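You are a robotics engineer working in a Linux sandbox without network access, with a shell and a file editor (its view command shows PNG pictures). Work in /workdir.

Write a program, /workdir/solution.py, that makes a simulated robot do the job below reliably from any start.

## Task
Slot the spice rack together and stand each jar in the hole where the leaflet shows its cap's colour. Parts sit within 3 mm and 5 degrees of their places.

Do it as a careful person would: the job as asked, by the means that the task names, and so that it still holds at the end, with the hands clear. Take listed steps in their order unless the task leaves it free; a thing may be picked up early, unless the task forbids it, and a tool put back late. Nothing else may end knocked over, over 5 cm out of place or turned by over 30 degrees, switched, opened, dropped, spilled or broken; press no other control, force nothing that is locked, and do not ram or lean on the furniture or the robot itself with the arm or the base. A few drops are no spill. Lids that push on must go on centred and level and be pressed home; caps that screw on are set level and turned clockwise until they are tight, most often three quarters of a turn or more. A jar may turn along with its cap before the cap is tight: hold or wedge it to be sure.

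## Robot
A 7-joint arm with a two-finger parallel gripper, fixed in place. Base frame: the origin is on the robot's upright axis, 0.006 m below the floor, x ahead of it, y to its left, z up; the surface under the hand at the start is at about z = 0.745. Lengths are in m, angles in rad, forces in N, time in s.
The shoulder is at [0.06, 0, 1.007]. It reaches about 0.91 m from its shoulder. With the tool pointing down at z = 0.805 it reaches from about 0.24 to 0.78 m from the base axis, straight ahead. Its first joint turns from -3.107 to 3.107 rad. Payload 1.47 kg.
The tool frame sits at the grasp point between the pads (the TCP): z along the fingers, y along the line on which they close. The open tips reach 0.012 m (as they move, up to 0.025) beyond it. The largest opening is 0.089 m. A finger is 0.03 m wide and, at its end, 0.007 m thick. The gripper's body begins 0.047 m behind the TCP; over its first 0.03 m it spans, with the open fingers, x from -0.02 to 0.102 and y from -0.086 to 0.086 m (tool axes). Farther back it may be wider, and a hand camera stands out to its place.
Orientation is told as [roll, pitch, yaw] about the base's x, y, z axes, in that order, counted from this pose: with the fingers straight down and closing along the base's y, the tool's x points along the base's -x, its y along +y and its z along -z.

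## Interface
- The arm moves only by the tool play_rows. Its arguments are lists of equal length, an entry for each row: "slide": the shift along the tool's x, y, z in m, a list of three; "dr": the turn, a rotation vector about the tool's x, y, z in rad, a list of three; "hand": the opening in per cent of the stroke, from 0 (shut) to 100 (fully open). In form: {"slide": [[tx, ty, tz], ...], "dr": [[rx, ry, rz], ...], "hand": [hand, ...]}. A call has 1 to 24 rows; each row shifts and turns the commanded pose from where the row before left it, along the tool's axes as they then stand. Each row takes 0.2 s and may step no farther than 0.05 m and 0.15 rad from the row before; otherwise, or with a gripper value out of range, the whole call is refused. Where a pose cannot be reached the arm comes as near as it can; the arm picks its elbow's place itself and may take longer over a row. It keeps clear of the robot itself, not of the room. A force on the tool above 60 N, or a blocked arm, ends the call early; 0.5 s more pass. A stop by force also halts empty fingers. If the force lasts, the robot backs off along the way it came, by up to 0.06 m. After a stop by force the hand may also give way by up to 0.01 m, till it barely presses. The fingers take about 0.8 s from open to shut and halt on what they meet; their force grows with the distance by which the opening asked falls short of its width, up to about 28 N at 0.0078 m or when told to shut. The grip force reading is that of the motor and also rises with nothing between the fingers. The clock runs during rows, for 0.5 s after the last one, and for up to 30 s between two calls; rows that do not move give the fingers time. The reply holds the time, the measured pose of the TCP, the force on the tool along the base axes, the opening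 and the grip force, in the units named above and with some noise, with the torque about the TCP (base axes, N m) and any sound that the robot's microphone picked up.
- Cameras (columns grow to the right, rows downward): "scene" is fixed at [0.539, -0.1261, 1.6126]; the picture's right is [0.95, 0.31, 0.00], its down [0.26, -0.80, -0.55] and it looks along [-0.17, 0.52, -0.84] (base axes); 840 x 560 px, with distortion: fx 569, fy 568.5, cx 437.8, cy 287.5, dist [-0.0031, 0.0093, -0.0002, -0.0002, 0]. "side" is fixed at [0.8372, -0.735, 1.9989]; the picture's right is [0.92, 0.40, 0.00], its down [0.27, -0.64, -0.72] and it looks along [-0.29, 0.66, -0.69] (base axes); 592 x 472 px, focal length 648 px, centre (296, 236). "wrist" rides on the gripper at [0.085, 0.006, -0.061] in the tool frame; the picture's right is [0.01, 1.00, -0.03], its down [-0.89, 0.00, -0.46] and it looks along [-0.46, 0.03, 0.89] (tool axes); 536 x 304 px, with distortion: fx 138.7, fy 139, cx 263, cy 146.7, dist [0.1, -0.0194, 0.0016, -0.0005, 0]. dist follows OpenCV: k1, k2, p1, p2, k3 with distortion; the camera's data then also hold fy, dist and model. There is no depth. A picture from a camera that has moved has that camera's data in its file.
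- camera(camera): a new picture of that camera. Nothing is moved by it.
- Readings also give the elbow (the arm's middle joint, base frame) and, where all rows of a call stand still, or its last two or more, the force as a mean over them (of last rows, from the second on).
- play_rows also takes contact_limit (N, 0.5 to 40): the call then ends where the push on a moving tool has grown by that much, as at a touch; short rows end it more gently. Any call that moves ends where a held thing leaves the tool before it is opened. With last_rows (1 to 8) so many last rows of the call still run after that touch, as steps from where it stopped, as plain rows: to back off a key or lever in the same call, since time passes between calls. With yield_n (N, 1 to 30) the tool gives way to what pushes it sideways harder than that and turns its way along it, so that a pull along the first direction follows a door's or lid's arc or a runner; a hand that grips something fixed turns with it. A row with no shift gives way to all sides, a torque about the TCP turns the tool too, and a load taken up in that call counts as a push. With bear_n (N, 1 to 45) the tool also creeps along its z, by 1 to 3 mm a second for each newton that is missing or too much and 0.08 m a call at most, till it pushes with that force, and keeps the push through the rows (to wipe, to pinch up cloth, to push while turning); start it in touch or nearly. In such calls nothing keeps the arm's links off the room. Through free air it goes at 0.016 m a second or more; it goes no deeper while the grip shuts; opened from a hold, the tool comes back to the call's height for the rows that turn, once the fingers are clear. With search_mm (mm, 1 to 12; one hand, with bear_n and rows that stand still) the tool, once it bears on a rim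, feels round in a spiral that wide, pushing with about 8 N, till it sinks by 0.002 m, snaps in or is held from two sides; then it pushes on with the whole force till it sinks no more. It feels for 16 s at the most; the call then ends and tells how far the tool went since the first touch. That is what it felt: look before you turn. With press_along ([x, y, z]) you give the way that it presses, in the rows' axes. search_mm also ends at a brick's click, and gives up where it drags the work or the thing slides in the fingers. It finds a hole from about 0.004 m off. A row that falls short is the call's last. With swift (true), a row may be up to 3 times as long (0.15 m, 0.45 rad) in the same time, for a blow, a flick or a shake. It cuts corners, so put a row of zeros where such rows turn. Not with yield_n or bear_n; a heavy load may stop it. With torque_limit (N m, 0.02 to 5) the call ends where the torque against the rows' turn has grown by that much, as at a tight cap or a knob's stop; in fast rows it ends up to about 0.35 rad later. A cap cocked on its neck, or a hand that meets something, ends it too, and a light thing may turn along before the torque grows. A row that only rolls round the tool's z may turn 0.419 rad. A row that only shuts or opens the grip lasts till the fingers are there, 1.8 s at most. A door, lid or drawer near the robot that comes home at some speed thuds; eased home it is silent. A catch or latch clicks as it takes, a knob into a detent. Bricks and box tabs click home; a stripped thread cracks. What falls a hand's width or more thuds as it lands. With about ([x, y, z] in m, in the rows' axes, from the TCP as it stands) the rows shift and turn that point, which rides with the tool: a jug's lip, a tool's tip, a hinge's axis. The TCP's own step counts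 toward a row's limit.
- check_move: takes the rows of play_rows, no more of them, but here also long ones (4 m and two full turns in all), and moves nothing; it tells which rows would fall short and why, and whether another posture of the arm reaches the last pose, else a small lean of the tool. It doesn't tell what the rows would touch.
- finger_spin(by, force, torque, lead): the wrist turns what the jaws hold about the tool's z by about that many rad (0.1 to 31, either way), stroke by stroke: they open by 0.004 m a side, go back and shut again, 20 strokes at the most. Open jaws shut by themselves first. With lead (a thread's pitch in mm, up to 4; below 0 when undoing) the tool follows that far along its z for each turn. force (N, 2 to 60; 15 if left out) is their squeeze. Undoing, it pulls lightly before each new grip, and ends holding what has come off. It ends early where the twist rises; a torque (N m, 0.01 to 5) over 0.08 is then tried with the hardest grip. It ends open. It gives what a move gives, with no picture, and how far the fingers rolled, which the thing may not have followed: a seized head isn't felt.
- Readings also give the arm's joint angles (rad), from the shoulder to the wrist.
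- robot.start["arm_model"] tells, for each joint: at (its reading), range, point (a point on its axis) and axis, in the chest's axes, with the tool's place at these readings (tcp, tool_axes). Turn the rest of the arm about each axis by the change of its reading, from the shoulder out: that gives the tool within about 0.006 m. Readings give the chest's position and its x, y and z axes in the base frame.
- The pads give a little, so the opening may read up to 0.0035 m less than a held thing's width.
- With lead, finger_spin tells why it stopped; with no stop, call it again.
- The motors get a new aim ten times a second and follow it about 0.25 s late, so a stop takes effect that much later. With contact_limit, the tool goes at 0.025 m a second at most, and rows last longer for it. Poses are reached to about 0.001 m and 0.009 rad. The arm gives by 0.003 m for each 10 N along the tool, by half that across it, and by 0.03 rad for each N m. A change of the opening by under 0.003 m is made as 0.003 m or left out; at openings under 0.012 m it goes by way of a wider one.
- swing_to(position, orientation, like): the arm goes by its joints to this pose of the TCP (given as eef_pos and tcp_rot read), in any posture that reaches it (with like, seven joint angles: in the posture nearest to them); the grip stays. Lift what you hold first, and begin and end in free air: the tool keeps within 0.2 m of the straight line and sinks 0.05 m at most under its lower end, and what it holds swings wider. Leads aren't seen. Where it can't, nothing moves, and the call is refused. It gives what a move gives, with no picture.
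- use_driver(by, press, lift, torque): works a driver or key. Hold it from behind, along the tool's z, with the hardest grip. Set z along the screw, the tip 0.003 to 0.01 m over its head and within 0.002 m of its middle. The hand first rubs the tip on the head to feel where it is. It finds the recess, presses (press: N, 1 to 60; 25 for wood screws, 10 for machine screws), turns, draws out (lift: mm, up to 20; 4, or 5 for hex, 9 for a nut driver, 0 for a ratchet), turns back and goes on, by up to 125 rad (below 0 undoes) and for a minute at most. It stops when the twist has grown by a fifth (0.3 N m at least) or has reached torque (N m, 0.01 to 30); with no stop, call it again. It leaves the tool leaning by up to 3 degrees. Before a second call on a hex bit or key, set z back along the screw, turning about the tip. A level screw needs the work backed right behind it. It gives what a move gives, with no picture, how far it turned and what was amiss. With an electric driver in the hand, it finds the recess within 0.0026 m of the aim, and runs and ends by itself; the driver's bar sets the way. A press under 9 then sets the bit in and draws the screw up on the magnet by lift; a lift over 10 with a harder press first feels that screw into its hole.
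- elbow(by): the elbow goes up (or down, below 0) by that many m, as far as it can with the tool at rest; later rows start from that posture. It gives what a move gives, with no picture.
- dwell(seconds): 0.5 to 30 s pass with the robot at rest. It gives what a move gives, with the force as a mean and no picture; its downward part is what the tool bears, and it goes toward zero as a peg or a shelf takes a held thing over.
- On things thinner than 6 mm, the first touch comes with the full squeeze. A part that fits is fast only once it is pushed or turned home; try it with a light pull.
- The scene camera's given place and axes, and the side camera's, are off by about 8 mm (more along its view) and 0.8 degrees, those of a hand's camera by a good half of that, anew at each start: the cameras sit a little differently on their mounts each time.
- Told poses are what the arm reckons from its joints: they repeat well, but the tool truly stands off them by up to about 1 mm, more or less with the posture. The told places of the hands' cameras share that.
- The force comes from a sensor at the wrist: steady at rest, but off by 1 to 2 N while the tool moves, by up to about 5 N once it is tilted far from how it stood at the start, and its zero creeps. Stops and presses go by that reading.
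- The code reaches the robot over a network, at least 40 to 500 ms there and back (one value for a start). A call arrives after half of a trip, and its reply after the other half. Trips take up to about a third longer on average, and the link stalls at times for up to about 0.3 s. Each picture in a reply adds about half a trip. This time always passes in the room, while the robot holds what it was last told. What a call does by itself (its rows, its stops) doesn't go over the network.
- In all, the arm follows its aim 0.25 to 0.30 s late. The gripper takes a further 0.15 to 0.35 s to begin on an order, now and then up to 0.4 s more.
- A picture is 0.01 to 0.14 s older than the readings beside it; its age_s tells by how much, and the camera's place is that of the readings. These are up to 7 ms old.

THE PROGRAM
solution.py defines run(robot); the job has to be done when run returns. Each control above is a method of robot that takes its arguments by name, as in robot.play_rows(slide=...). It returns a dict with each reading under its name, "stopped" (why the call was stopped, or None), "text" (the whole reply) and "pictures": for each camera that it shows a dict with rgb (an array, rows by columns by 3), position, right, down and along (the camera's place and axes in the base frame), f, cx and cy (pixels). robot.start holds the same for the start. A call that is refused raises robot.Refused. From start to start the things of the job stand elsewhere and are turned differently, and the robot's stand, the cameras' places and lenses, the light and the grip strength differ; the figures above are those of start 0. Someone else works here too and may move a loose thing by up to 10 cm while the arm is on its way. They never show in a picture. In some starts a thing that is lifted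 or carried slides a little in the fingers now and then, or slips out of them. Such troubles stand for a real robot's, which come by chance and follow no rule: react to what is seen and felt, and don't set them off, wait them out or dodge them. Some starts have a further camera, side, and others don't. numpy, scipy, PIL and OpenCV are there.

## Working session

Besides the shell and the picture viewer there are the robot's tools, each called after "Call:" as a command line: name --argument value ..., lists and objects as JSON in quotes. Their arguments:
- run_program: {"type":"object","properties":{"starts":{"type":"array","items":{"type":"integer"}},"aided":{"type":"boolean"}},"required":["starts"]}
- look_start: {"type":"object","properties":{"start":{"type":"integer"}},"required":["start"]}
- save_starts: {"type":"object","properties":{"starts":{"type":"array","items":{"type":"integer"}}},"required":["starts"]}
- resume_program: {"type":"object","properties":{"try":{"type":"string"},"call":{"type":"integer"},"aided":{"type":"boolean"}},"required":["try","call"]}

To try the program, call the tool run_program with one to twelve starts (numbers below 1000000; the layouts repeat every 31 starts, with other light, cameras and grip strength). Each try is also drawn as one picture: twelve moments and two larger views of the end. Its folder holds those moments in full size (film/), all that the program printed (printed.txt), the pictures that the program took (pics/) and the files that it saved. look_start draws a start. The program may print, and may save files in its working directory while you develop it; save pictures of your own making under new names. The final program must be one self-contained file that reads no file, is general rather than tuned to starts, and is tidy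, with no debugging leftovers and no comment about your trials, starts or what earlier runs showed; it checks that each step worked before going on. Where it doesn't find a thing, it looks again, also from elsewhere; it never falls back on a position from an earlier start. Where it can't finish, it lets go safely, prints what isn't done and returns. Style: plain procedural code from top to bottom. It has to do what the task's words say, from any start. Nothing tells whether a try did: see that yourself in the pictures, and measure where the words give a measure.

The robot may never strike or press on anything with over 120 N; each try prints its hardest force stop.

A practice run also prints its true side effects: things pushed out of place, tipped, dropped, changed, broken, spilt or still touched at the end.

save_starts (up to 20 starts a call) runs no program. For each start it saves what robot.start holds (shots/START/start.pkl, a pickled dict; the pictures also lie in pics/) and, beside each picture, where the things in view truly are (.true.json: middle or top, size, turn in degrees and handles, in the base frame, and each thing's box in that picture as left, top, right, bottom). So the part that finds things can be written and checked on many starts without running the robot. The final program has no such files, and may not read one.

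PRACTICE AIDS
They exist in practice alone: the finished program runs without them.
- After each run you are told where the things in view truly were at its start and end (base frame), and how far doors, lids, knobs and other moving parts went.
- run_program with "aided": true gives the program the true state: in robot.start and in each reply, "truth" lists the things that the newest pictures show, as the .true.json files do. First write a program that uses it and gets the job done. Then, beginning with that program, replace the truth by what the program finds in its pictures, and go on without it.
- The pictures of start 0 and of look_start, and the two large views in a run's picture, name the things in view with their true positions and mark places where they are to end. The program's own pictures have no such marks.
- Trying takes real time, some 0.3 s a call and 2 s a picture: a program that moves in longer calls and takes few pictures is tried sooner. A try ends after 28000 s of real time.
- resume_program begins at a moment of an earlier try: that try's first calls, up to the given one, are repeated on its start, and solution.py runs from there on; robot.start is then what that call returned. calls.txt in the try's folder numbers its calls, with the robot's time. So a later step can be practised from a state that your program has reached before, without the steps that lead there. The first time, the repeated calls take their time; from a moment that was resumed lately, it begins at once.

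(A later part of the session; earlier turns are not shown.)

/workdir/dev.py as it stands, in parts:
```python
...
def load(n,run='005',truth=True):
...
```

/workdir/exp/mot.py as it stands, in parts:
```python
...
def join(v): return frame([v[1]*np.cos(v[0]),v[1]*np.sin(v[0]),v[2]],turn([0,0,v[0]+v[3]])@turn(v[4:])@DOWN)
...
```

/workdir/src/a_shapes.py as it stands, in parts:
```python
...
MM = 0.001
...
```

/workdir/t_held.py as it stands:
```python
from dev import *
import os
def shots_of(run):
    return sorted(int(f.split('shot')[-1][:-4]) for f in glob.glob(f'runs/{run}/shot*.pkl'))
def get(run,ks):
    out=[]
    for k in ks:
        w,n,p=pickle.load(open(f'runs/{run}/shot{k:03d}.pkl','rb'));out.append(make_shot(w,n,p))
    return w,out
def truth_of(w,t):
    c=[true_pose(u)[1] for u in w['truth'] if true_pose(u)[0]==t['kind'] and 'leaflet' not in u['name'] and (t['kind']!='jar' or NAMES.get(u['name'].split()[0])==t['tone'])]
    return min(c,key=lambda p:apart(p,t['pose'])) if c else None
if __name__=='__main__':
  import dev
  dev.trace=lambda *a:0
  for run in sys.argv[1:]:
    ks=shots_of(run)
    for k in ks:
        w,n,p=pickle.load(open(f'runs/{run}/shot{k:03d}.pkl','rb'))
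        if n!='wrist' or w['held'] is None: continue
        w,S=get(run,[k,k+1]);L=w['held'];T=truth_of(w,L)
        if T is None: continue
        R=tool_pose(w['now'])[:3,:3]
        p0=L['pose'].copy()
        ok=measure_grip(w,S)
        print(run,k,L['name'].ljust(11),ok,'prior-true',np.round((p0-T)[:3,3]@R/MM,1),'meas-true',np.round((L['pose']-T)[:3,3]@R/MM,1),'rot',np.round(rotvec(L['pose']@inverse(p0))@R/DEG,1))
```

Call:
run_program --starts '[27,28,30]' --aided true

```text
start 27: the program ran to its end; ended at 836 s after 434 calls; force stops 0; side effects: none; picture: runs/043_start27/film.png
truly, at the start (base frame, m): spice rack foot middle [0.488, 0.502, 0.749], turned -50.0 degrees; stepped side middle [0.282, 0.545, 0.798], turned 134.0 degrees; jar holder middle [0.237, 0.692, 0.759], turned -143.0 degrees; stepped side middle [0.383, 0.643, 0.798], turned 134.0 degrees; jar holder middle [0.37, 0.363, 0.759], turned 128.0 degrees; riser board middle [0.399, 0.406, 0.777], turned 123.0 degrees; step shelf middle [0.289, 0.631, 0.759], turned 42.0 degrees; basil jar middle [0.523, 0.204, 0.788], turned -56.0 degrees; chilli jar middle [0.691, 0.37, 0.788], turned 8.0 degrees; cumin jar middle [0.711, 0.508, 0.781], turned 131.0 degrees; sumac jar middle [0.704, 0.211, 0.781], turned 117.0 degrees; ginger jar middle [0.652, 0.278, 0.788], turned -125.0 degrees; paprika jar middle [0.589, 0.144, 0.788], turned 148.0 degrees; garlic jar middle [0.536, 0.237, 0.788], turned 30.0 degrees; salt jar middle [0.599, 0.282, 0.788], turned -18.0 degrees; turmeric jar middle [0.6, 0.194, 0.788], turned -60.0 degrees
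truly, at the end (base frame, m): spice rack foot middle [0.485, 0.497, 0.749], turned -50.0 degrees; stepped side middle [0.559, 0.41, 0.797], turned -50.0 degrees; jar holder middle [0.46, 0.476, 0.787], turned 130.0 degrees; stepped side middle [0.412, 0.585, 0.797], turned -50.0 degrees; jar holder middle [0.511, 0.52, 0.836], turned 130.0 degrees; riser board middle [0.496, 0.507, 0.775], turned 130.0 degrees; step shelf middle [0.511, 0.52, 0.807], turned -50.0 degrees; basil jar middle [0.457, 0.585, 0.85], turned -77.0 degrees; chilli jar middle [0.484, 0.552, 0.85], turned 115.0 degrees; cumin jar middle [0.512, 0.521, 0.85], turned -131.0 degrees; sumac jar middle [0.54, 0.487, 0.85], turned -127.0 degrees; ginger jar middle [0.567, 0.455, 0.85], turned 159.0 degrees; paprika jar middle [0.406, 0.541, 0.798], turned 157.0 degrees; garlic jar middle [0.434, 0.508, 0.798], turned 110.0 degrees; salt jar middle [0.461, 0.476, 0.798], turned 56.0 degrees; turmeric jar middle [0.488, 0.443, 0.798], turned 25.0 degrees
The rack is built and each jar stands in its hole.

start 28: the program ran to its end; ended at 1071 s after 528 calls; force stops 0; side effects: none; picture: runs/043_start28/film.png
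truly, at the start (base frame, m): spice rack foot middle [0.257, 0.556, 0.756], turned -25.0 degrees; stepped side middle [0.014, 0.598, 0.804], turned 141.0 degrees; jar holder middle [-0.047, 0.734, 0.765], turned 44.0 degrees; stepped side middle [0.102, 0.706, 0.804], turned 141.0 degrees; jar holder middle [0.015, 0.689, 0.765], turned -131.0 degrees; riser board middle [0.143, 0.455, 0.783], turned 135.0 degrees; step shelf middle [0.098, 0.414, 0.765], turned -49.0 degrees; turmeric jar middle [0.39, 0.323, 0.794], turned 67.0 degrees; chilli jar middle [0.257, 0.221, 0.787], turned -5.0 degrees; cumin jar middle [0.36, 0.363, 0.794], turned 84.0 degrees; salt jar middle [0.261, 0.306, 0.794], turned -81.0 degrees; ginger jar middle [0.407, 0.401, 0.794], turned -36.0 degrees; paprika jar middle [0.552, 0.523, 0.787], turned -179.0 degrees; basil jar middle [0.375, 0.206, 0.787], turned -133.0 degrees; sumac jar middle [0.466, 0.441, 0.794], turned 56.0 degrees; garlic jar middle [0.331, 0.292, 0.794], turned -173.0 degrees
truly, at the end (base frame, m): spice rack foot middle [0.252, 0.56, 0.756], turned -25.0 degrees; stepped side middle [0.355, 0.513, 0.803], turned -25.0 degrees; jar holder middle [0.239, 0.531, 0.793], turned 155.0 degrees; stepped side middle [0.149, 0.608, 0.803], turned -25.0 degrees; jar holder middle [0.266, 0.591, 0.841], turned -25.0 degrees; riser board middle [0.258, 0.574, 0.781], turned -25.0 degrees; step shelf middle [0.266, 0.591, 0.813], turned -25.0 degrees; turmeric jar middle [0.19, 0.626, 0.855], turned -111.0 degrees; chilli jar middle [0.228, 0.608, 0.855], turned 115.0 degrees; cumin jar middle [0.266, 0.592, 0.855], turned -169.0 degrees; salt jar middle [0.305, 0.574, 0.855], turned -160.0 degrees; ginger jar middle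 [0.343, 0.557, 0.855], turned -106.0 degrees; paprika jar middle [0.163, 0.565, 0.804], turned -142.0 degrees; basil jar middle [0.201, 0.549, 0.804], turned -37.0 degrees; sumac jar middle [0.239, 0.531, 0.804], turned 107.0 degrees; garlic jar middle [0.278, 0.514, 0.804], turned -91.0 degrees
Setback: the riser does not go in.
Setback: the brown jar has slipped out of the fingers.
The rack is built and each jar stands in its hole.

start 30: the program ran to its end; ended at 1012 s after 511 calls; force stops 0; side effects: none; picture: runs/043_start30/film.png
truly, at the start (base frame, m): spice rack foot middle [0.391, 0.573, 0.752], turned -34.0 degrees; stepped side middle [0.184, 0.569, 0.803], turned 147.0 degrees; jar holder middle [0.281, 0.394, 0.762], turned 140.0 degrees; stepped side middle [0.263, 0.69, 0.803], turned 147.0 degrees; jar holder middle [0.172, 0.66, 0.762], turned -127.0 degrees; riser board middle [0.315, 0.448, 0.781], turned 145.0 degrees; step shelf middle [0.104, 0.703, 0.762], turned 59.0 degrees; salt jar middle [0.507, 0.357, 0.792], turned 54.0 degrees; chilli jar middle [0.497, 0.189, 0.792], turned 80.0 degrees; cumin jar middle [0.458, 0.314, 0.792], turned 78.0 degrees; pepper jar middle [0.533, 0.646, 0.784], turned -102.0 degrees; ginger jar middle [0.556, 0.326, 0.792], turned 35.0 degrees; paprika jar middle [0.698, 0.358, 0.784], turned 36.0 degrees; sumac jar middle [0.544, 0.451, 0.792], turned 78.0 degrees; basil jar middle [0.68, 0.54, 0.784], turned -52.0 degrees; garlic jar middle [0.521, 0.275, 0.792], turned 150.0 degrees
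truly, at the end (base frame, m): spice rack foot middle [0.387, 0.568, 0.752], turned -33.0 degrees; stepped side middle [0.486, 0.504, 0.801], turned -33.0 degrees; jar holder middle [0.407, 0.598, 0.841], turned -33.0 degrees; stepped side middle [0.288, 0.632, 0.801], turned -33.0 degrees; jar holder middle [0.368, 0.54, 0.791], turned 147.0 degrees; riser board middle [0.395, 0.581, 0.779], turned 147.0 degrees; step shelf middle [0.406, 0.598, 0.812], turned -33.0 degrees; salt jar middle [0.333, 0.644, 0.856], turned -66.0 degrees; chilli jar middle [0.37, 0.622, 0.856], turned -149.0 degrees; cumin jar middle [0.406, 0.599, 0.856], turned 11.0 degrees; pepper jar middle [0.442, 0.574, 0.856], turned -19.0 degrees; ginger jar middle [0.481, 0.55, 0.856], turned 103.0 degrees; paprika jar middle [0.296, 0.586, 0.802], turned 75.0 degrees; sumac jar middle [0.332, 0.564, 0.802], turned 151.0 degrees; basil jar middle [0.368, 0.539, 0.802], turned 53.0 degrees; garlic jar middle [0.405, 0.516, 0.802], turned -118.0 degrees
Setback: the blue jar has slipped out of the fingers.
Setback: the teal jar has slipped out of the fingers.
The rack is built and each jar stands in its hole.
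```

```bash
cd /workdir && grep -h "drawn" runs/043*/trace.txt; grep -A12 "STEP 16" runs/043_start27/trace.txt | cut -c1-200; awk '/STEP 3 /,/STEP 4 /' runs/043_start28/trace.txt | cut -c1-190 | head -120
```

```text
[128] drawn near 0.0038647163354343927 [-0.005 -0.006  0.001] [1.2, 1.0, -0.1]
[77] drawn near 0.0007708327298695528 [-0.006 -0.01   0.001] [0.1, 0.1, 0.2]
[403] STEP 16 black jar real 939 cpu 100 sim 770 [0.84, 0.546, -0.037, 1.431, 0.003, 1.169, -0.935]
[403] plan black jar direct rank 11 gap 12.0 there 9.5 slack 0.02 take [ 0.53  0.87  0.82 -0.12  0.   -0.79] leave [ 0.71  0.61  0.84  1.38  0.   -0.79]
[406] refit black jar 1.85 [76] [ 0.7 -0.3 -0. ] [-0. -0.  0.]
[410] gripped 0.0348 0.0341 [-0.4, -0.4, 0.8] [-0.02, -0.02, 0.03]
[415] refit black jar 1.68 [16] [-0.2 -0.1  0.1] [ 0.  -0.1  0. ]
[415] refit foot 1.17 [162, 70, 13, 5, 196, 202, 98] [ 0.  -0.3  0. ] [-0. -0. -0.]
[417] peck True [[-0.3, -0.3, 24.7], [-0.3, -0.3, 24.6]] [1.1, -1.2, -0.1] [0.09, -0.02, 0.05]
[418] down [-0.5  0.7 -0.7] [1.4, -1.1, 1.2] [0.11, 0.0, 0.05]
[422] refit foot 1.22 [182, 80, 14, 5, 195, 239, 100] [-0.1 -0.1  0. ] [-0. -0.  0.]
[422] refit black jar 1.57 [30] [ 0.1 -0.4 -0.4] [-0.3  0.   0. ]
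[422] sits black jar [-0.8  0.5 -1.1] [ 0.3  0.  -0. ]
[432] refit foot 1.38 [367, 131, 76, 3, 591, 503, 300] [-0.2  0.4 -0. ] [-0.  -0.  -0.1]
[432] refit side 1.98 [131] [-0.1 -0.   0.3] [ 0.2  0.  -0. ]
[84] STEP 3 riser real 276 cpu 63 sim 215 [1.084, 0.483, -0.035, 1.506, 0.023, 1.058, -0.012]
[84] plan riser direct rank 0 gap 11.8 there 10.2 slack 0.02 take [1.43 0.48 0.81 0.91 0.   0.  ] leave [1.26 0.61 0.81 1.44 0.   0.  ]
[87] refit riser 1.95 [204] [-11.8   0.    1. ] [ 0. -0.  0.]
[91] gripped 0.0056 0.0056 [-0.7, -0.2, 0.0] [0.01, -0.05, 0.01]
[94] refit riser 1.39 [177] [-5.5  0.1 -0. ] [-0.   0.  -0.1]
[95] FORCE [-0.6, -2.5, 11.3]
[97] refit riser 1.82 [58] [0. 2. 0.] [ 0. -0.  0.]
[97] refit foot 1.42 [431, 29, 160] [-0.2  0.1  0. ] [-0.  0. -0.]
[98] too high [ 0.  0. 30.]
[100] refit riser 0.47 [175] [2.5 5.6 0. ] [-0.  -0.   1.2]
[100] refit riser 1.27 [173] [  8.8 -17.1  -0. ] [-0.1 -0.1 26.4]
[104] refit riser 0.0 [0] [ 0.  0. -0.] [-0.  0.  0.]
[104] refit foot 1.34 [336, 34, 136] [-0.8 -0.   0. ] [-0. -0.  0.]
[106] peck False [[2.7, -0.6, 11.4], [2.5, -1.1, 19.7]] [-0.6, -0.1, -0.5] [0.01, -0.11, 0.02]
[108] peck False [[2.7, -0.7, 10.8], [2.5, -0.8, 19.1]] [-0.1, -0.7, -0.1] [0.05, -0.01, 0.05]
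[110] peck False [[3.1, 0.3, 9.8], [2.9, 0.3, 18.1]] [-0.2, -0.7, -0.4] [0.04, -0.06, 0.05]
[112] peck False [[3.3, -1.0, 9.8], [3.2, -1.0, 18.1]] [-0.4, -0.4, -0.9] [0.03, -0.09, 0.03]
[114] peck False [[3.4, 1.8, 9.0], [3.3, 1.3, 16.9]] [-0.1, -0.3, 0.6] [0.03, 0.03, 0.02]
[116] peck False [[3.7, -1.0, 8.8], [3.6, -1.2, 17.1]] [-0.4, 0.2, 0.1] [0.04, -0.1, 0.01]
[118] peck False [[3.5, 2.2, 8.6], [3.3, 2.0, 16.9]] [-0.4, 0.0, 0.2] [0.04, -0.09, 0.02]
[120] peck False [[3.6, -1.2, 8.5], [3.5, -1.5, 16.8]] [-0.2, -0.1, 0.4] [0.08, -0.03, 0.02]
[122] peck False [[3.6, 3.1, 8.7], [3.4, 2.7, 17.0]] [-0.2, -0.3, 0.8] [0.05, 0.01, 0.02]
[125] refit riser 1.46 [167] [ 0.5 -1.3 -0. ] [-0.  -0.   2.5]
[128] refit riser 0.0 [0] [-0.  0.  0.] [-0.  0. -0.]
[128] refit foot 1.26 [329, 46, 140] [-2.2 -0.1 -0.1] [0.  0.  0.2]
[130] peck False [[3.6, 0.7, 11.5], [3.4, 0.5, 20.8]] [0.3, -0.5, -0.4] [0.0, -0.02, 0.01]
[132] peck False [[3.9, 0.4, 10.7], [3.7, 0.1, 19.6]] [0.3, -0.6, -0.3] [0.01, -0.02, 0.03]
[134] peck False [[3.8, 1.9, 10.2], [3.6, 1.2, 19.1]] [-0.2, -0.1, -0.6] [-0.01, -0.09, 0.01]
[136] peck False [[4.0, 0.1, 9.4], [3.8, -0.4, 18.3]] [0.1, -0.4, -0.4] [-0.01, -0.03, 0.02]
[138] peck False [[4.3, 2.4, 8.8], [4.1, 1.8, 17.7]] [0.7, -0.6, -0.1] [0.03, 0.0, 0.01]
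[140] peck False [[3.9, -0.1, 8.6], [3.7, -0.7, 17.5]] [0.3, -0.2, 0.3] [0.01, 0.01, 0.0]
[142] peck False [[4.1, 2.3, 8.1], [3.9, 1.8, 17.3]] [0.0, -0.2, -0.4] [0.06, -0.04, 0.01]
[144] peck False [[4.5, -1.2, 7.9], [4.3, -1.8, 16.8]] [0.1, -0.8, 0.9] [0.07, 0.02, 0.04]
[146] peck False [[4.1, 2.8, 7.9], [3.9, 2.4, 16.8]] [-0.2, -0.1, 0.5] [0.04, -0.09, 0.02]
[149] refit riser 1.44 [161] [ 1.9 -0.6  0. ] [-0.  -0.   2.8]
[152] refit riser 0.0 [0] [-0. -0.  0.] [ 0.  0. -0.]
[152] refit foot 1.13 [302, 45, 142] [-2.3 -0.3 -0.1] [ 0.  -0.   0.3]
[154] peck False [[3.1, 1.2, 12.4], [3.0, 0.2, 20.6]] [0.1, -0.6, -0.1] [0.05, 0.01, 0.04]
[156] peck False [[3.4, 0.6, 12.4], [3.3, -0.6, 20.6]] [0.0, -0.8, -0.5] [0.0, -0.1, 0.05]
[158] peck False [[3.8, 1.2, 10.3], [3.6, 2.1, 18.9]] [0.1, -0.6, -0.4] [0.02, -0.04, 0.04]
[160] peck False [[3.9, -0.5, 9.2], [3.7, 0.3, 17.4]] [-0.1, -0.2, -0.4] [-0.01, -0.03, 0.0]
[162] peck False [[3.8, 1.2, 9.1], [3.6, 2.1, 17.3]] [-0.2, -0.3, -0.5] [0.04, -0.03, 0.02]
[164] peck False [[4.0, -1.4, 8.5], [3.9, -0.8, 16.7]] [-0.3, 0.0, 0.1] [0.07, -0.06, 0.02]
[166] peck False [[3.9, 2.3, 8.5], [3.7, 2.6, 16.7]] [0.0, 0.2, 0.3] [0.01, -0.03, -0.02]
[168] peck False [[3.9, -1.8, 8.2], [3.7, -1.0, 16.7]] [-0.2, 0.0, 0.2] [0.01, -0.08, 0.03]
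[170] peck False [[4.0, 2.3, 8.1], [3.8, 3.0, 16.7]] [0.0, 0.4, 0.2] [0.0, -0.07, -0.02]
[170] SETBACK the riser does not go in
[173] refit riser 1.36 [163] [-7.7 -6.3 -0. ] [-0.  -0.   4.2]
[176] refit riser 1.82 [161] [-0.2 -0.3 -0. ] [0. 0. 0.]
[192] refit foot 1.48 [1535, 472, 432] [-3.   0.9  0. ] [ 0.   0.  -0.4]
[192] refit riser 1.79 [975] [13.  -7.1 -0.4] [-0.  -0.7  0. ]
[192] refit holder 1.67 [1658] [ 0.1 -0.7 -0.4] [-0.   0.  -0.2]
[192] refit holder 1.8 [1640] [ 0.2  0.8 -0.3] [ 0.  -0.  -0.2]
[192] refit shelf 2.02 [961] [-0.   0.5 -0.3] [-0.  0.  0.]
[192] refit red jar 2.17 [274] [-0.4 -0.3 -0.4] [-0. -0. -0.]
[192] refit orange jar 2.28 [225] [ 0.4 -0.1  0.1] [ 0. -0.  0.]
[192] refit yellow jar 2.01 [119] [ 0.4  0.  -0. ] [ 0.  0. -0.]
[192] refit green jar 2.24 [136] [ 0.3  0.4 -0.3] [-0. -0.  0.]
[192] refit teal jar 2.0 [202] [-0.  -0.2  0. ] [ 0. -0.  0.]
[192] refit blue jar 1.95 [265] [ 0.1  0.4 -0.1] [-0. -0. -0.]
[192] refit purple jar 2.16 [265] [ 0.1  0.3 -0.3] [ 0.  0. -0.]
[192] refit pink jar 2.13 [201] [ 0.1  0.2 -0.1] [0. 0. 0.]
[192] refit brown jar 1.82 [231] [-0.5 -0.2  0.3] [ 0. -0. -0.]
[192] refit black jar 2.02 [214] [-0.6 -0.1 -0.2] [-0. -0. -0.]
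[192] plan riser direct rank 1 gap 11.5 there 11.5 slack 0.02 take [ 1.21  0.59  0.84 -1.64 -0.    0.  ] leave [ 1.24  0.61  0.81 -1.67  0.   -0.  ]
[196] refit riser 1.99 [381] [ 5.9 -0.   0.3] [-0.   0.4  0. ]
[200] gripped 0.0056 0.0056 [-0.3, 0.0, 0.5] [-0.01, -0.04, 0.01]
[203] refit riser 0.99 [177] [ 2.5 -0.1  0. ] [-0.  -0.   4.7]
[203] refit riser 1.76 [175] [ 3.1 -3.7  0. ] [-0.  -0.   8.2]
[203] refit riser 1.88 [175] [ 3.  -3.3 -0. ] [-0.  -0.   8.4]
[203] refit riser 1.91 [175] [ 3.  -3.5  0. ] [-0.  -0.   8.4]
[203] refit riser 1.94 [175] [ 3.1 -3.5  0. ] [-0.  -0.   8.4]
[206] refit riser 1.77 [101] [0.1 0.9 0. ] [0. 0. 0.]
[206] refit foot 1.68 [387, 35, 129] [-0.  -0.1  0. ] [-0.  -0.  -0.1]
[208] peck True [[-3.1, 0.6, 6.6], [-2.9, 0.2, 16.2]] [-0.2, -0.3, 0.1] [0.02, -0.04, -0.01]
[210] peck False [[-0.2, -0.0, 5.3], [-0.1, -0.8, 10.1]] [-0.2, -0.3, -0.2] [0.04, -0.03, -0.01]
[212] peck True [[1.6, 0.9, 4.4], [1.6, 0.5, 6.9]] [-0.4, -0.3, -0.4] [-0.01, -0.05, 0.0]
[213] down [0.6 0.5 0.7] [-0.1, -0.6, 0.8] [0.04, -0.01, -0.01]
[220] refit foot 1.46 [751, 302, 318] [0.8 0.6 0.1] [ 0.  0. -0.]
[220] refit riser 2.22 [379] [-0.1 -1.2  0.1] [ 0.4 -0.   0.1]
[220] sits riser [ 0.6  0.3 -0.6] [ 0.5 -0.   0.1]
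[220] refit side 2.16 [303] [-0.   0.   0.7] [ 0.7 -0.  -0. ]
[220] refit side 1.62 [320] [ 0.1 -0.  -2. ] [ 1.1 -0.  -0. ]
[220] refit side 2.29 [308] [ 0.1 -0.1 -3.2] [-4.3  0.   0. ]
[220] STEP 4 shelf real 608 cpu 70 sim 472 [0.89, 0.49, 0.229, 1.511, -0.119, 1.052, 0.061]
```

```bash
cd /workdir && cat show.py; ls runs/043_start28 | grep -E "shot(09|10)"; python3 show.py 043_start28:94 043_start28:96 043_start28:97 043_start28:100 043_start28:103 043_start28:104; sed -n 88,104p runs/043_start28/calls.txt | cut -c1-200
```

```text
"""show.py RUN:K[:name] ... : crops round a thing, with its believed outline"""
from t_held import *
ims=[];L=[]
for a in sys.argv[1:]:
    run,k,*nm=a.split(':');k=int(k)
    w,n,p=pickle.load(open(f'runs/{run}/shot{k:03d}.pkl','rb'));s=make_shot(w,n,p)
    im=np.ascontiguousarray(p['rgb']).astype(np.uint8)
    ts=[t for t in w['things'] if t['name']==(nm or ['riser'])[0] and t['pose'] is not None]
    c=project(w,s,(ts[0]['pose'][:3,3] if ts else w['spot'])[None])[0]
    R=130 if n=='wrist' else 110
    x=int(np.clip(c[0],R,im.shape[1]-R));y=int(np.clip(c[1],R*0.75,im.shape[0]-R*0.75))
    x0,y0=x-R,y-int(R*0.75);f=520/(2*R)
    im=cv2.resize(im[y0:y0+int(1.5*R),x0:x0+2*R],None,fx=f,fy=f,interpolation=cv2.INTER_CUBIC)
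    for t in ts:
        sh=SHAPES[t['kind']];P=outward(t['pose'],np.c_[sh['rim'],np.full(len(sh['rim']),sh['half'][2]*np.sign(t['pose'][2,2]+1e-9))][::2]*w['mm'])
        for q in project(w,s,P): cv2.circle(im,(int((q[0]-x0+.5)*f),int((q[1]-y0+.5)*f)),1,(255,0,255),-1)
        T=[u for u in w['truth'] or [] if KIND.get(u['name'])==t['kind']]
        print(a,n,np.round(t['pose'][:3,3],4),'normal',np.round(t['pose'][:3,2],2),'table',round(w['table'],4),[(u['centre'],u['tilt']) for u in T])
    ims.append(im);L.append(a[4:])
mont(ims,3,'v/a.png',labels=L)
shot090.pkl
shot094.pkl
shot096.pkl
shot097.pkl
shot100.pkl
shot103.pkl
shot104.pkl
043_start28:94 scene [0.182 0.41  0.951] normal [ 0.84 -0.54 -0.  ] table 0.7475 [([0.189, 0.421, 0.951], 0)]
043_start28:96 wrist [0.265 0.57  0.83 ] normal [0.42 0.91 0.01] table 0.7475 [([0.244, 0.58, 0.822], 25)]
043_start28:97 scene [0.265 0.57  0.83 ] normal [0.42 0.91 0.01] table 0.7475 [([0.244, 0.58, 0.822], 25)]
043_start28:100 scene [0.175 0.406 0.952] normal [ 0.84 -0.54  0.  ] table 0.7475 [([0.187, 0.426, 0.941], 27)]
043_start28:103 wrist [0.264 0.569 0.844] normal [0.42 0.91 0.  ] table 0.7475 [([0.25, 0.576, 0.842], 1)]
043_start28:104 scene [0.264 0.569 0.844] normal [0.42 0.91 0.  ] table 0.7475 [([0.25, 0.576, 0.842], 1)]
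88 226.0 s play_rows
89 226.1 s camera
90 226.4 s camera
91 228.3 s play_rows
92 230.0 s play_rows
93 235.0 s play_rows
94 235.2 s camera
95 241.1 s play_rows
96 241.3 s camera
97 241.6 s camera
98 243.0 s play_rows
99 248.4 s play_rows
100 248.6 s camera
101 254.8 s play_rows
102 255.9 s play_rows
103 256.1 s camera
104 256.5 s camera
```

View /workdir/v/a.png

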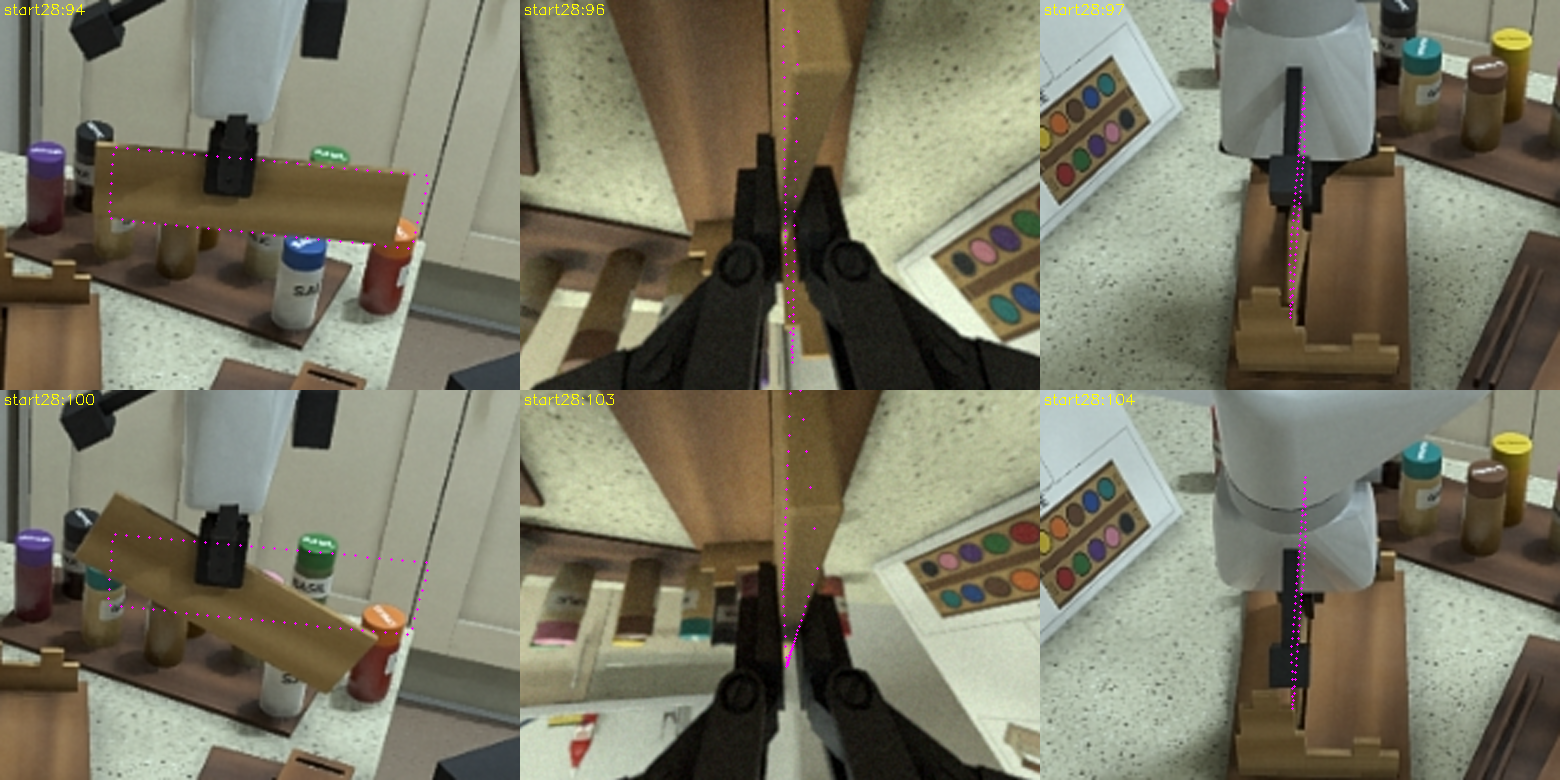

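```bash
cd /workdir && cat src/b_vision.py | sed -n 95,296p
```

```text
    for pose, half in shot["hand"]:
        enter, leave = box_crossing(inward(pose, points), inward(pose, eye), half + 0.002)
        hidden |= enter < leave
    if shot["name"] != "wrist":
        centres, radii = shot["arm"]
        passing = np.sum((centres - eye) ** 2, 1) - (unit(points - eye) @ (centres - eye).T) ** 2
        hidden |= (passing < radii ** 2).any(1)
    return hidden


def in_sight(w, shot, thing, points):
    """Which of a thing's surface points a picture shows."""
    eye = camera_pose(w, shot)[:3, 3]
    seen = in_picture(shot, project(w, shot, points))
    points = points[seen]
    if len(points):
        hidden = behind_robot(w, shot, points) | behind_thing(w, thing, points, eye, -0.5)
        others = [t for t in w["things"] if t is not thing and t is not w["held"] and t["pose"] is not None]
        if shot["load"] is not None and thing is not w["held"]:
            others.append(shot["load"])
        for other in others:
            hidden |= behind_thing(w, other, points, eye, 1.0)
        seen[seen.copy()] = ~hidden
    return seen


# ---------------------------------------------------------------- fitting shapes to edges

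TO_EDGE_CHANNELS = np.array([[0.27, 0.27, 0.27], [0.9, 0.0, -0.9], [-0.7, 1.4, -0.7]], np.float32)
WOOD_TINT = {"foot": [1, 0, -1], "shelf": [1, 0, -1], "side": [0.3, 0.7, -1], "riser": [0.3, 0.7, -1],
             "holder": [0.3, 0.7, -1], "jar": [0, 0, 0], "plan": [0, 0, 0]}


def board_edges(shape, eye, pixel):
    """A board's edges as an eye sees them: points, tangents, outward ways, and whether the wood ends there."""
    rim, half = shape["rim"], shape["half"][2]
    normals = np.c_[shape["normals"], np.zeros(len(rim))]
    tangents = np.cross(UP, normals)
    face = np.copysign(1, eye[2])
    near, far = np.c_[rim, np.full(len(rim), face * half)], np.c_[rim, np.full(len(rim), -face * half)]
    sight = eye - near
    wall_shown = np.sum(normals * sight, 1) > 0
    wall_pixels = 2 * half * np.abs(unit(np.cross(sight, tangents))[:, 2]) / np.linalg.norm(sight, axis=1) / pixel
    far_hidden = shape_distance(shape, (far + (eye - far) * 2 * half / (abs(eye[2]) + half)) * [1, 1, 0]) < 0
    face_shown = abs(eye[2]) > half
    plain = ~wall_shown & face_shown
    thin = wall_shown & (wall_pixels < 1.3) & ~far_hidden
    broad = wall_shown & ~thin
    sideways = np.tile(face * UP, (len(rim), 1))
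    groups = [(near, normals, plain, 1), ((near + far) / 2, normals, thin, 1),
              (far, -sideways, broad, 1), (near, sideways, broad, 0 if face_shown else 1)]
    return [np.concatenate(column) for column in zip(*[
        (points[use], tangents[use], ways[use], np.full(use.sum(), ends)) for points, ways, use, ends in groups])]


def jar_edges(eye):
    """A jar's edges as an eye sees them, in the same form as a board's."""
    angles = bearing(eye) + np.arange(24) * np.pi / 12
    radial = np.c_[np.cos(angles), np.sin(angles), np.zeros(24)]
    front = radial @ eye > JAR_RADIUS + 0.3 * np.linalg.norm(eye)
    back = radial @ eye < JAR_RADIUS
    top = JAR_HEIGHT / 2
    rings = [(top, CAP_RADIUS, ~back | (eye[2] > top)), (top - CAP_HEIGHT, CAP_RADIUS, front),
             (-top, JAR_RADIUS, back if eye[2] < -top else front)]
    parts = [(radial[use] * radius + z * UP, np.cross(UP, radial[use]), radial[use]) for z, radius, use in rings]
    if front.any():
        heights = np.linspace(-top + 6, top - 4, 15)
        radii = np.where(heights > top - CAP_HEIGHT, CAP_RADIUS, JAR_RADIUS)
        for way in (-1, 1):
            angle = bearing(eye) + way * np.arccos(JAR_RADIUS / np.hypot(eye[0], eye[1]))
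            flank = np.tile([np.cos(angle), np.sin(angle), 0], (15, 1))
            parts.append((flank * radii[:, None] + heights[:, None] * UP, np.tile(UP, (15, 1)), flank))
    points, tangents, ways = [np.vstack(column) for column in zip(*parts)]
    return points, tangents, ways, np.zeros(len(points))


def visible_edges(w, shot, thing):
    """The edges of a thing that a picture should show, in the thing's own millimetres."""
    eye = inward(thing["pose"], camera_pose(w, shot)[:3, 3]) / w["mm"]
    if thing["kind"] == "jar":
        edges = jar_edges(eye)
    else:
        edges = board_edges(SHAPES[thing["kind"]], eye, 1 / shot["focal"][0])
    points = outward(thing["pose"], edges[0] * w["mm"])
    seen = in_sight(w, shot, thing, points) & (np.abs(np.sum(unit(eye - edges[0]) * edges[1], 1)) < 0.97)
    if thing["kind"] in UPRIGHTS and abs(thing["pose"][2, 2]) < 0.5:
        seen &= points[:, 2] > w["table"] + (FOOT_HEIGHT + 3) * w["mm"]  # rails and shade hide the lower edge
    return [column[seen] for column in edges]


def measure_edges(w, shot, thing, edges, reach):
    """Look across each expected edge for the real one.

    Gives the points, how many pixels each moves per metre, the misses in pixels and the edges' strengths.
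    """
    points = outward(thing["pose"], edges[0] * w["mm"])
    axes = thing["pose"][:3, :3]
    pixels = project(w, shot, points + np.vstack([np.zeros(3), np.eye(3) * 1e-5])[:, None])
    slopes = (pixels[1:] - pixels[0]) / 1e-5
    along = unit(np.einsum("knj,nk->nj", slopes, edges[1] @ axes.T))
    across = along[:, ::-1] * [1, -1]
    rates = np.einsum("knj,nj->nk", slopes, across)
    outwards = np.sign(np.sum(rates * (edges[2] @ axes.T), 1)) * edges[3]
    spans = np.clip(reach * np.linalg.norm(rates, axis=1), 1.5, 14)[:, None]
    steps = np.arange(-np.ceil(spans.max()) - 3, np.ceil(spans.max()) + 3.1, 0.5)
    line = pixels[0][:, None] + steps[:, None] * across[:, None]
    profile = sum(sample(shot["image"], line + side * along[:, None]) for side in (-1.2, 0, 1.2)) / 3
    change = 2 * ndimage.gaussian_filter1d(profile, 1.3, axis=1, order=1)
    strength = np.linalg.norm(change @ TO_EDGE_CHANNELS.T, axis=2)
    peak = (strength >= np.roll(strength, 1, 1)) & (strength > np.roll(strength, -1, 1)) & (np.abs(steps) <= spans)
    wrong_way = (change @ WOOD_TINT[thing["kind"]]) * outwards[:, None] > 0
    worth = peak * strength * np.where(wrong_way, 0.15, 1)
    best = np.clip(np.argmax(np.sqrt(worth) * np.exp(-0.5 * (steps / spans) ** 2), 1), 1, len(steps) - 2)
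    rows = np.arange(len(best))
    a, b, c = strength[rows, best - 1], strength[rows, best], strength[rows, best + 1]
    misses = steps[best] + np.clip(0.25 * (c - a) / np.maximum(2 * b - a - c, 1e-9), -0.5, 0.5)
    return points, rates, misses, np.clip(worth[rows, best] / 0.04 - 0.25, 0, 1)


def leeway(shift, swing, axes=np.eye(3)):
    """Stiffness of a pose against shifts (mm) along and swings (degrees) about given axes."""
    both = np.kron(np.eye(2), axes)
    return both @ np.diag(np.r_[np.array(shift) * MM, np.array(swing) * DEG] ** -2.0) @ both.T


RESTING = leeway([10, 10, 2], [0.02, 0.02, 8])
LEVEL = leeway([10, 10, 0.1], [0.02, 0.02, 8])
TUMBLED = leeway([10, 10, 10], [8, 8, 8])
MOUNT_LEEWAY = {"scene": leeway([8, 8, 14], [0.8] * 3), "wrist": leeway([4, 4, 8], [0.5] * 3)}
DRIFT_LEEWAY = {"scene": leeway([0.4] * 3, [0.01] * 3), "wrist": leeway([0.25] * 3, [0.04] * 3)}
EDGE_NOISE = 0.7
CAMERAS = ("wrist", "scene")


def fit(w, shots, groups, reaches=(5, 3, 1.5, 1), cameras=(), scale=False):
    """Move rigid groups of things, given as (things, leeway), until their edges meet those in the pictures.

    The named cameras' mounts and the kit's scale are fitted along if asked. Each thing is given its
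    "support" (the share of its expected edges that were found) and "shown" (how many were expected).
    """
    stiffness = [stiff for _, stiff in groups] + [DRIFT_LEEWAY[shot["name"]] for shot in shots]
    stiffness += [MOUNT_LEEWAY[name] for name in cameras]
    size = 6 * len(stiffness) + 1
    prior = np.zeros((size, size))
    for i, stiff in enumerate(stiffness):
        prior[6 * i:6 * i + 6, 6 * i:6 * i + 6] = stiff
    prior[-1, -1] = 1e3 if scale else 1e14
    begun = [np.eye(4)] * len(groups) + [shot["drift"] for shot in shots] + [w["mount"][name] for name in cameras]
    total = np.r_[np.ravel([(pose[:3, 3], rotvec(pose)) for pose in begun]), 0]
    for reach in reaches:
        blocks = edge_equations(w, shots, groups, cameras, reach * MM)
        step = np.zeros(size)
        for width in (1.0, 0.6, 0.4, 0.3):
            matrix, pull = prior.copy(), -prior @ total
            for _, columns, slopes, misses, strengths, spans in blocks:
                weights = strengths / (1 + ((misses - slopes @ step[columns]) / (width * spans)) ** 2) ** 2
                weighted = slopes.T * weights / EDGE_NOISE ** 2
                matrix[np.ix_(columns, columns)] += weighted @ slopes
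                pull[columns] += weighted @ misses
            step = np.linalg.solve(matrix, pull)
        total += step
        changes = list(step[:-1].reshape(-1, 6))
        for things, _ in groups:
            change, pivot = changes.pop(0), things[0]["pose"][:3, 3]
            for thing in things:
                thing["pose"] = shifted(turned(thing["pose"], change[3:], pivot), change[:3])
        for holder, key in [(shot, "drift") for shot in shots] + [(w["mount"], name) for name in cameras]:
            change = changes.pop(0)
            holder[key] = holder[key] @ frame(change[:3], turn(change[3:]))
        w["mm"] *= 1 + step[-1] * scale
    for thing in [thing for things, _ in groups for thing in things]:
        found = [strengths * (np.abs(misses - slopes @ step[columns]) < 0.45 * spans)
                 for owner, columns, slopes, misses, strengths, spans in blocks if owner is thing]
        thing["shown"] = sum(len(part) for part in found)
        thing["support"] = sum(part.sum() for part in found) / (thing["shown"] + 4)
    for shot in shots:
        shot["drift"] = np.eye(4)


def edge_equations(w, shots, groups, cameras, reach):
    """For each thing in each picture: how its edges' misses depend on the unknowns of a fit."""
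    blocks = []
    scale_column = 6 * (len(groups) + len(shots) + len(cameras))
    for s, shot in enumerate(shots):
        camera = camera_pose(w, shot)
        camera_slots = [len(groups) + s]
        if shot["name"] in cameras:
            camera_slots.append(len(groups) + len(shots) + cameras.index(shot["name"]))
        for g, (things, _) in enumerate(groups):
            columns = np.r_[np.ravel([6 * slot + np.arange(6) for slot in [g] + camera_slots]), scale_column]
            for thing in things:
                edges = visible_edges(w, shot, thing)
                if len(edges[0]) < 3:
                    continue
                points, rates, misses, strengths = measure_edges(w, shot, thing, edges, reach)
                by_thing = np.c_[rates, np.cross(points - things[0]["pose"][:3, 3], rates)]
                by_camera = -np.c_[rates @ camera[:3, :3], np.cross(points - camera[:3, 3], rates) @ camera[:3, :3]]
                by_scale = np.sum(rates * (points - thing["pose"][:3, 3]), 1)
                slopes = np.column_stack([by_thing] + [by_camera] * len(camera_slots) + [by_scale])
                spans = np.clip(reach * np.linalg.norm(rates, axis=1), 2.2, 14)
                blocks.append((thing, columns, slopes, misses, strengths, spans))
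    return blocks
```

```bash
cd /workdir && cat > t_len.py <<'E'
"""lengthwise error of boards: before pick, as gripped, and as last believed over the rack"""
from t_held import *
for d in sorted(glob.glob('runs/03[689]*')+glob.glob('runs/043*')):
    run=d[5:];seen={};out=''
    for k in shots_of(run):
        w,n,p=pickle.load(open(f'{d}/shot{k:03d}.pkl','rb'))
        L=w['held']
        if L is None or L['kind']=='jar' or n!='scene' or not w['truth']: continue
        T=truth_of(w,L)
        if T is None: continue
        i=[j for j,t in enumerate(w['things']) if t is L][0]
        seen.setdefault((i,L['name']),[]).append(round(float((L['pose']-T)[:3,3]@L['pose'][:3,0]/MM)))
    print(run,' '.join('%s%s'%(k[1][:3],v) for k,v in seen.items()))
E
python3 t_len.py
```

```text
036_start100 sid[0, 0] sid[0, 0] ris[-2, 0] she[0] hol[0] hol[0]
036_start102 sid[1, 0] sid[1, 0] ris[-1, 0] she[0] hol[1] hol[-1]
036_start103 sid[0, 0] sid[0, 0] ris[-1, 1] she[0] hol[1] hol[1]
036_start94 sid[0, 0] sid[0, 0] ris[0, 1, 0, 0] she[1, 0] hol[0] hol[1]
036_start97 sid[1, -2] sid[1, -1] ris[0, -1] she[1, 0, 0, 1, -2, 1, 0, 3, 4, 0, 1, 1, 1, 0, -1, 1, 0, 3, 4, 0, -1, 0, 0, -1, -2, 1, 0, -2, -1, -2, 1, -1, 0, -1]
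036_start99 sid[1, 0] sid[1, 0] ris[-1, 0] she[0] hol[0] hol[-1]
038_start101 sid[0, 0] sid[1, 0] ris[1, 0] she[1, 0, 0, 0, 0] hol[0, 1, 0, 0, 0, 0, 0, 0, 0] hol[0, 1, 1, 1]
038_start104 sid[1, 0] sid[1, -1] ris[1, -1] she[-1, -1, -1, -1, 0, -1, -1, -1, -1, 0, -1] hol[-1, -1, -1, 0, -1] hol[-1, -1, -1]
038_start108 sid[0, 1] sid[0, 0] ris[-1, 0, 0, 0] she[-1, 0, -1, -1, -1] hol[0, 0, -1, 0] hol[0, 0, 0]
038_start112 sid[0, -1] sid[0, 0, -1, -1] ris[0, 0] she[0, 1, 0, 0, 0] hol[0, 1, 0, 0, 0, 0, 0, 0, 1, 1, 0] hol[1, 1, 0]
038_start113 sid[1, 0] sid[0, 0] ris[-1, 0] she[0, 0, 0, 0, 0] hol[0, 0, 1, 0, 0, -1, 0] hol[0, 0, 0]
038_start97 sid[1, -2] sid[1, -2] ris[0, -2] she[1, 0, 0, 0, 0] hol[0, 0, 0] hol[0, 0, 0]
039_start124 sid[1, -1] sid[1, 0] ris[0, 0] she[0, 0, 1, 0, 0, 0] hol[0, 0, 0] hol[-1, 1, 0]
039_start126 sid[2, 0] sid[1, 0] ris[0, 0] she[0, 0, 1, 1, 0] hol[0, 1, 1] hol[0, 0, 0]
039_start127 sid[0, 1, 2, 0] sid[1, 0] ris[1, 0] she[0, 0, -1, -1, 0, 0] hol[0, 0, 0] hol[0, 0, -1]
039_start129 sid[-5, 0] sid[-1, 1] ris[1, 0] she[-1, 0, 0, 0, 0] hol[0, 0, -1] hol[0, 0, 0, 0, 0]
039_start130 sid[1, 0] sid[1, 1] ris[0, 1] she[1, 1, 0, 1, 1] hol[1, 1, 0, 1, 1, 1, 1] hol[1, 1, 1]
039_start134 sid[0, 0] sid[-1, 0] ris[-1, 0] she[0, 2, 2, 2, 2, 2, 2, 2, 2, 2, 2, 2, 2, 2, 1, 1, 2, 1, 1, 2, 2, 1, 1] hol[-1, -1, 0, -1, 0, 0, 0] hol[0, -1, 0]
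039_start137 sid[-1, 0] sid[0, 0] ris[0, 0] she[0, 0, -1, 1, 0] hol[0, 0, 0] hol[0, 0, 0]
039_start138 sid[1, 0] sid[1, 0] ris[0, 0] she[0, 0, 0, 0, 0] hol[0, 0, 0] hol[0, 0, 0]
039_start140 sid[0, 0] sid[0, -1] ris[-2, 1] she[1, 1, 1, 1, 1, 1, 0] hol[1, 0, 1, 1] hol[0, 1, 0, 1, 1]
039_start141 sid[1, 0] sid[0, 0] ris[1, 0] she[0, 0, 0, 0, 0] hol[0, 0, 0] hol[0, 0, 0]
039_start142 sid[0, 1] sid[0, 0] ris[1, 1] she[-1, -1, 0, 0, -1] hol[0, 1, -1, -1, 0, 0, 0, 0] hol[0, -1, -1, 0, 0, 0, 0]
039_start145 sid[0, 0] sid[0, -1] ris[-1, 0] she[-1, -1, -1, -1, -1] hol[0, -1, -1, -1] hol[-1, -1, -1]
043_start27 sid[1, 0, 1, 1] sid[2, 0] ris[0, 0] she[0, 0, -1, -1, 0] hol[0, -1, -1, 0, 0] hol[0, 0, -1]
043_start28 sid[0, 0] sid[0, -1] ris[-13, -24, -23, -16, -16, -16, -17, -15, -15, -22, -4, 1] she[-1, -1, 0, -1, -1] hol[-1, -1, -1] hol[-1, 0, -1]
043_start30 sid[1, 0, -1, 0] sid[2, 0] ris[0, 0] she[0, 0, 0, 0, 0] hol[0, 0, 0] hol[0, 0, 1, 0]
```

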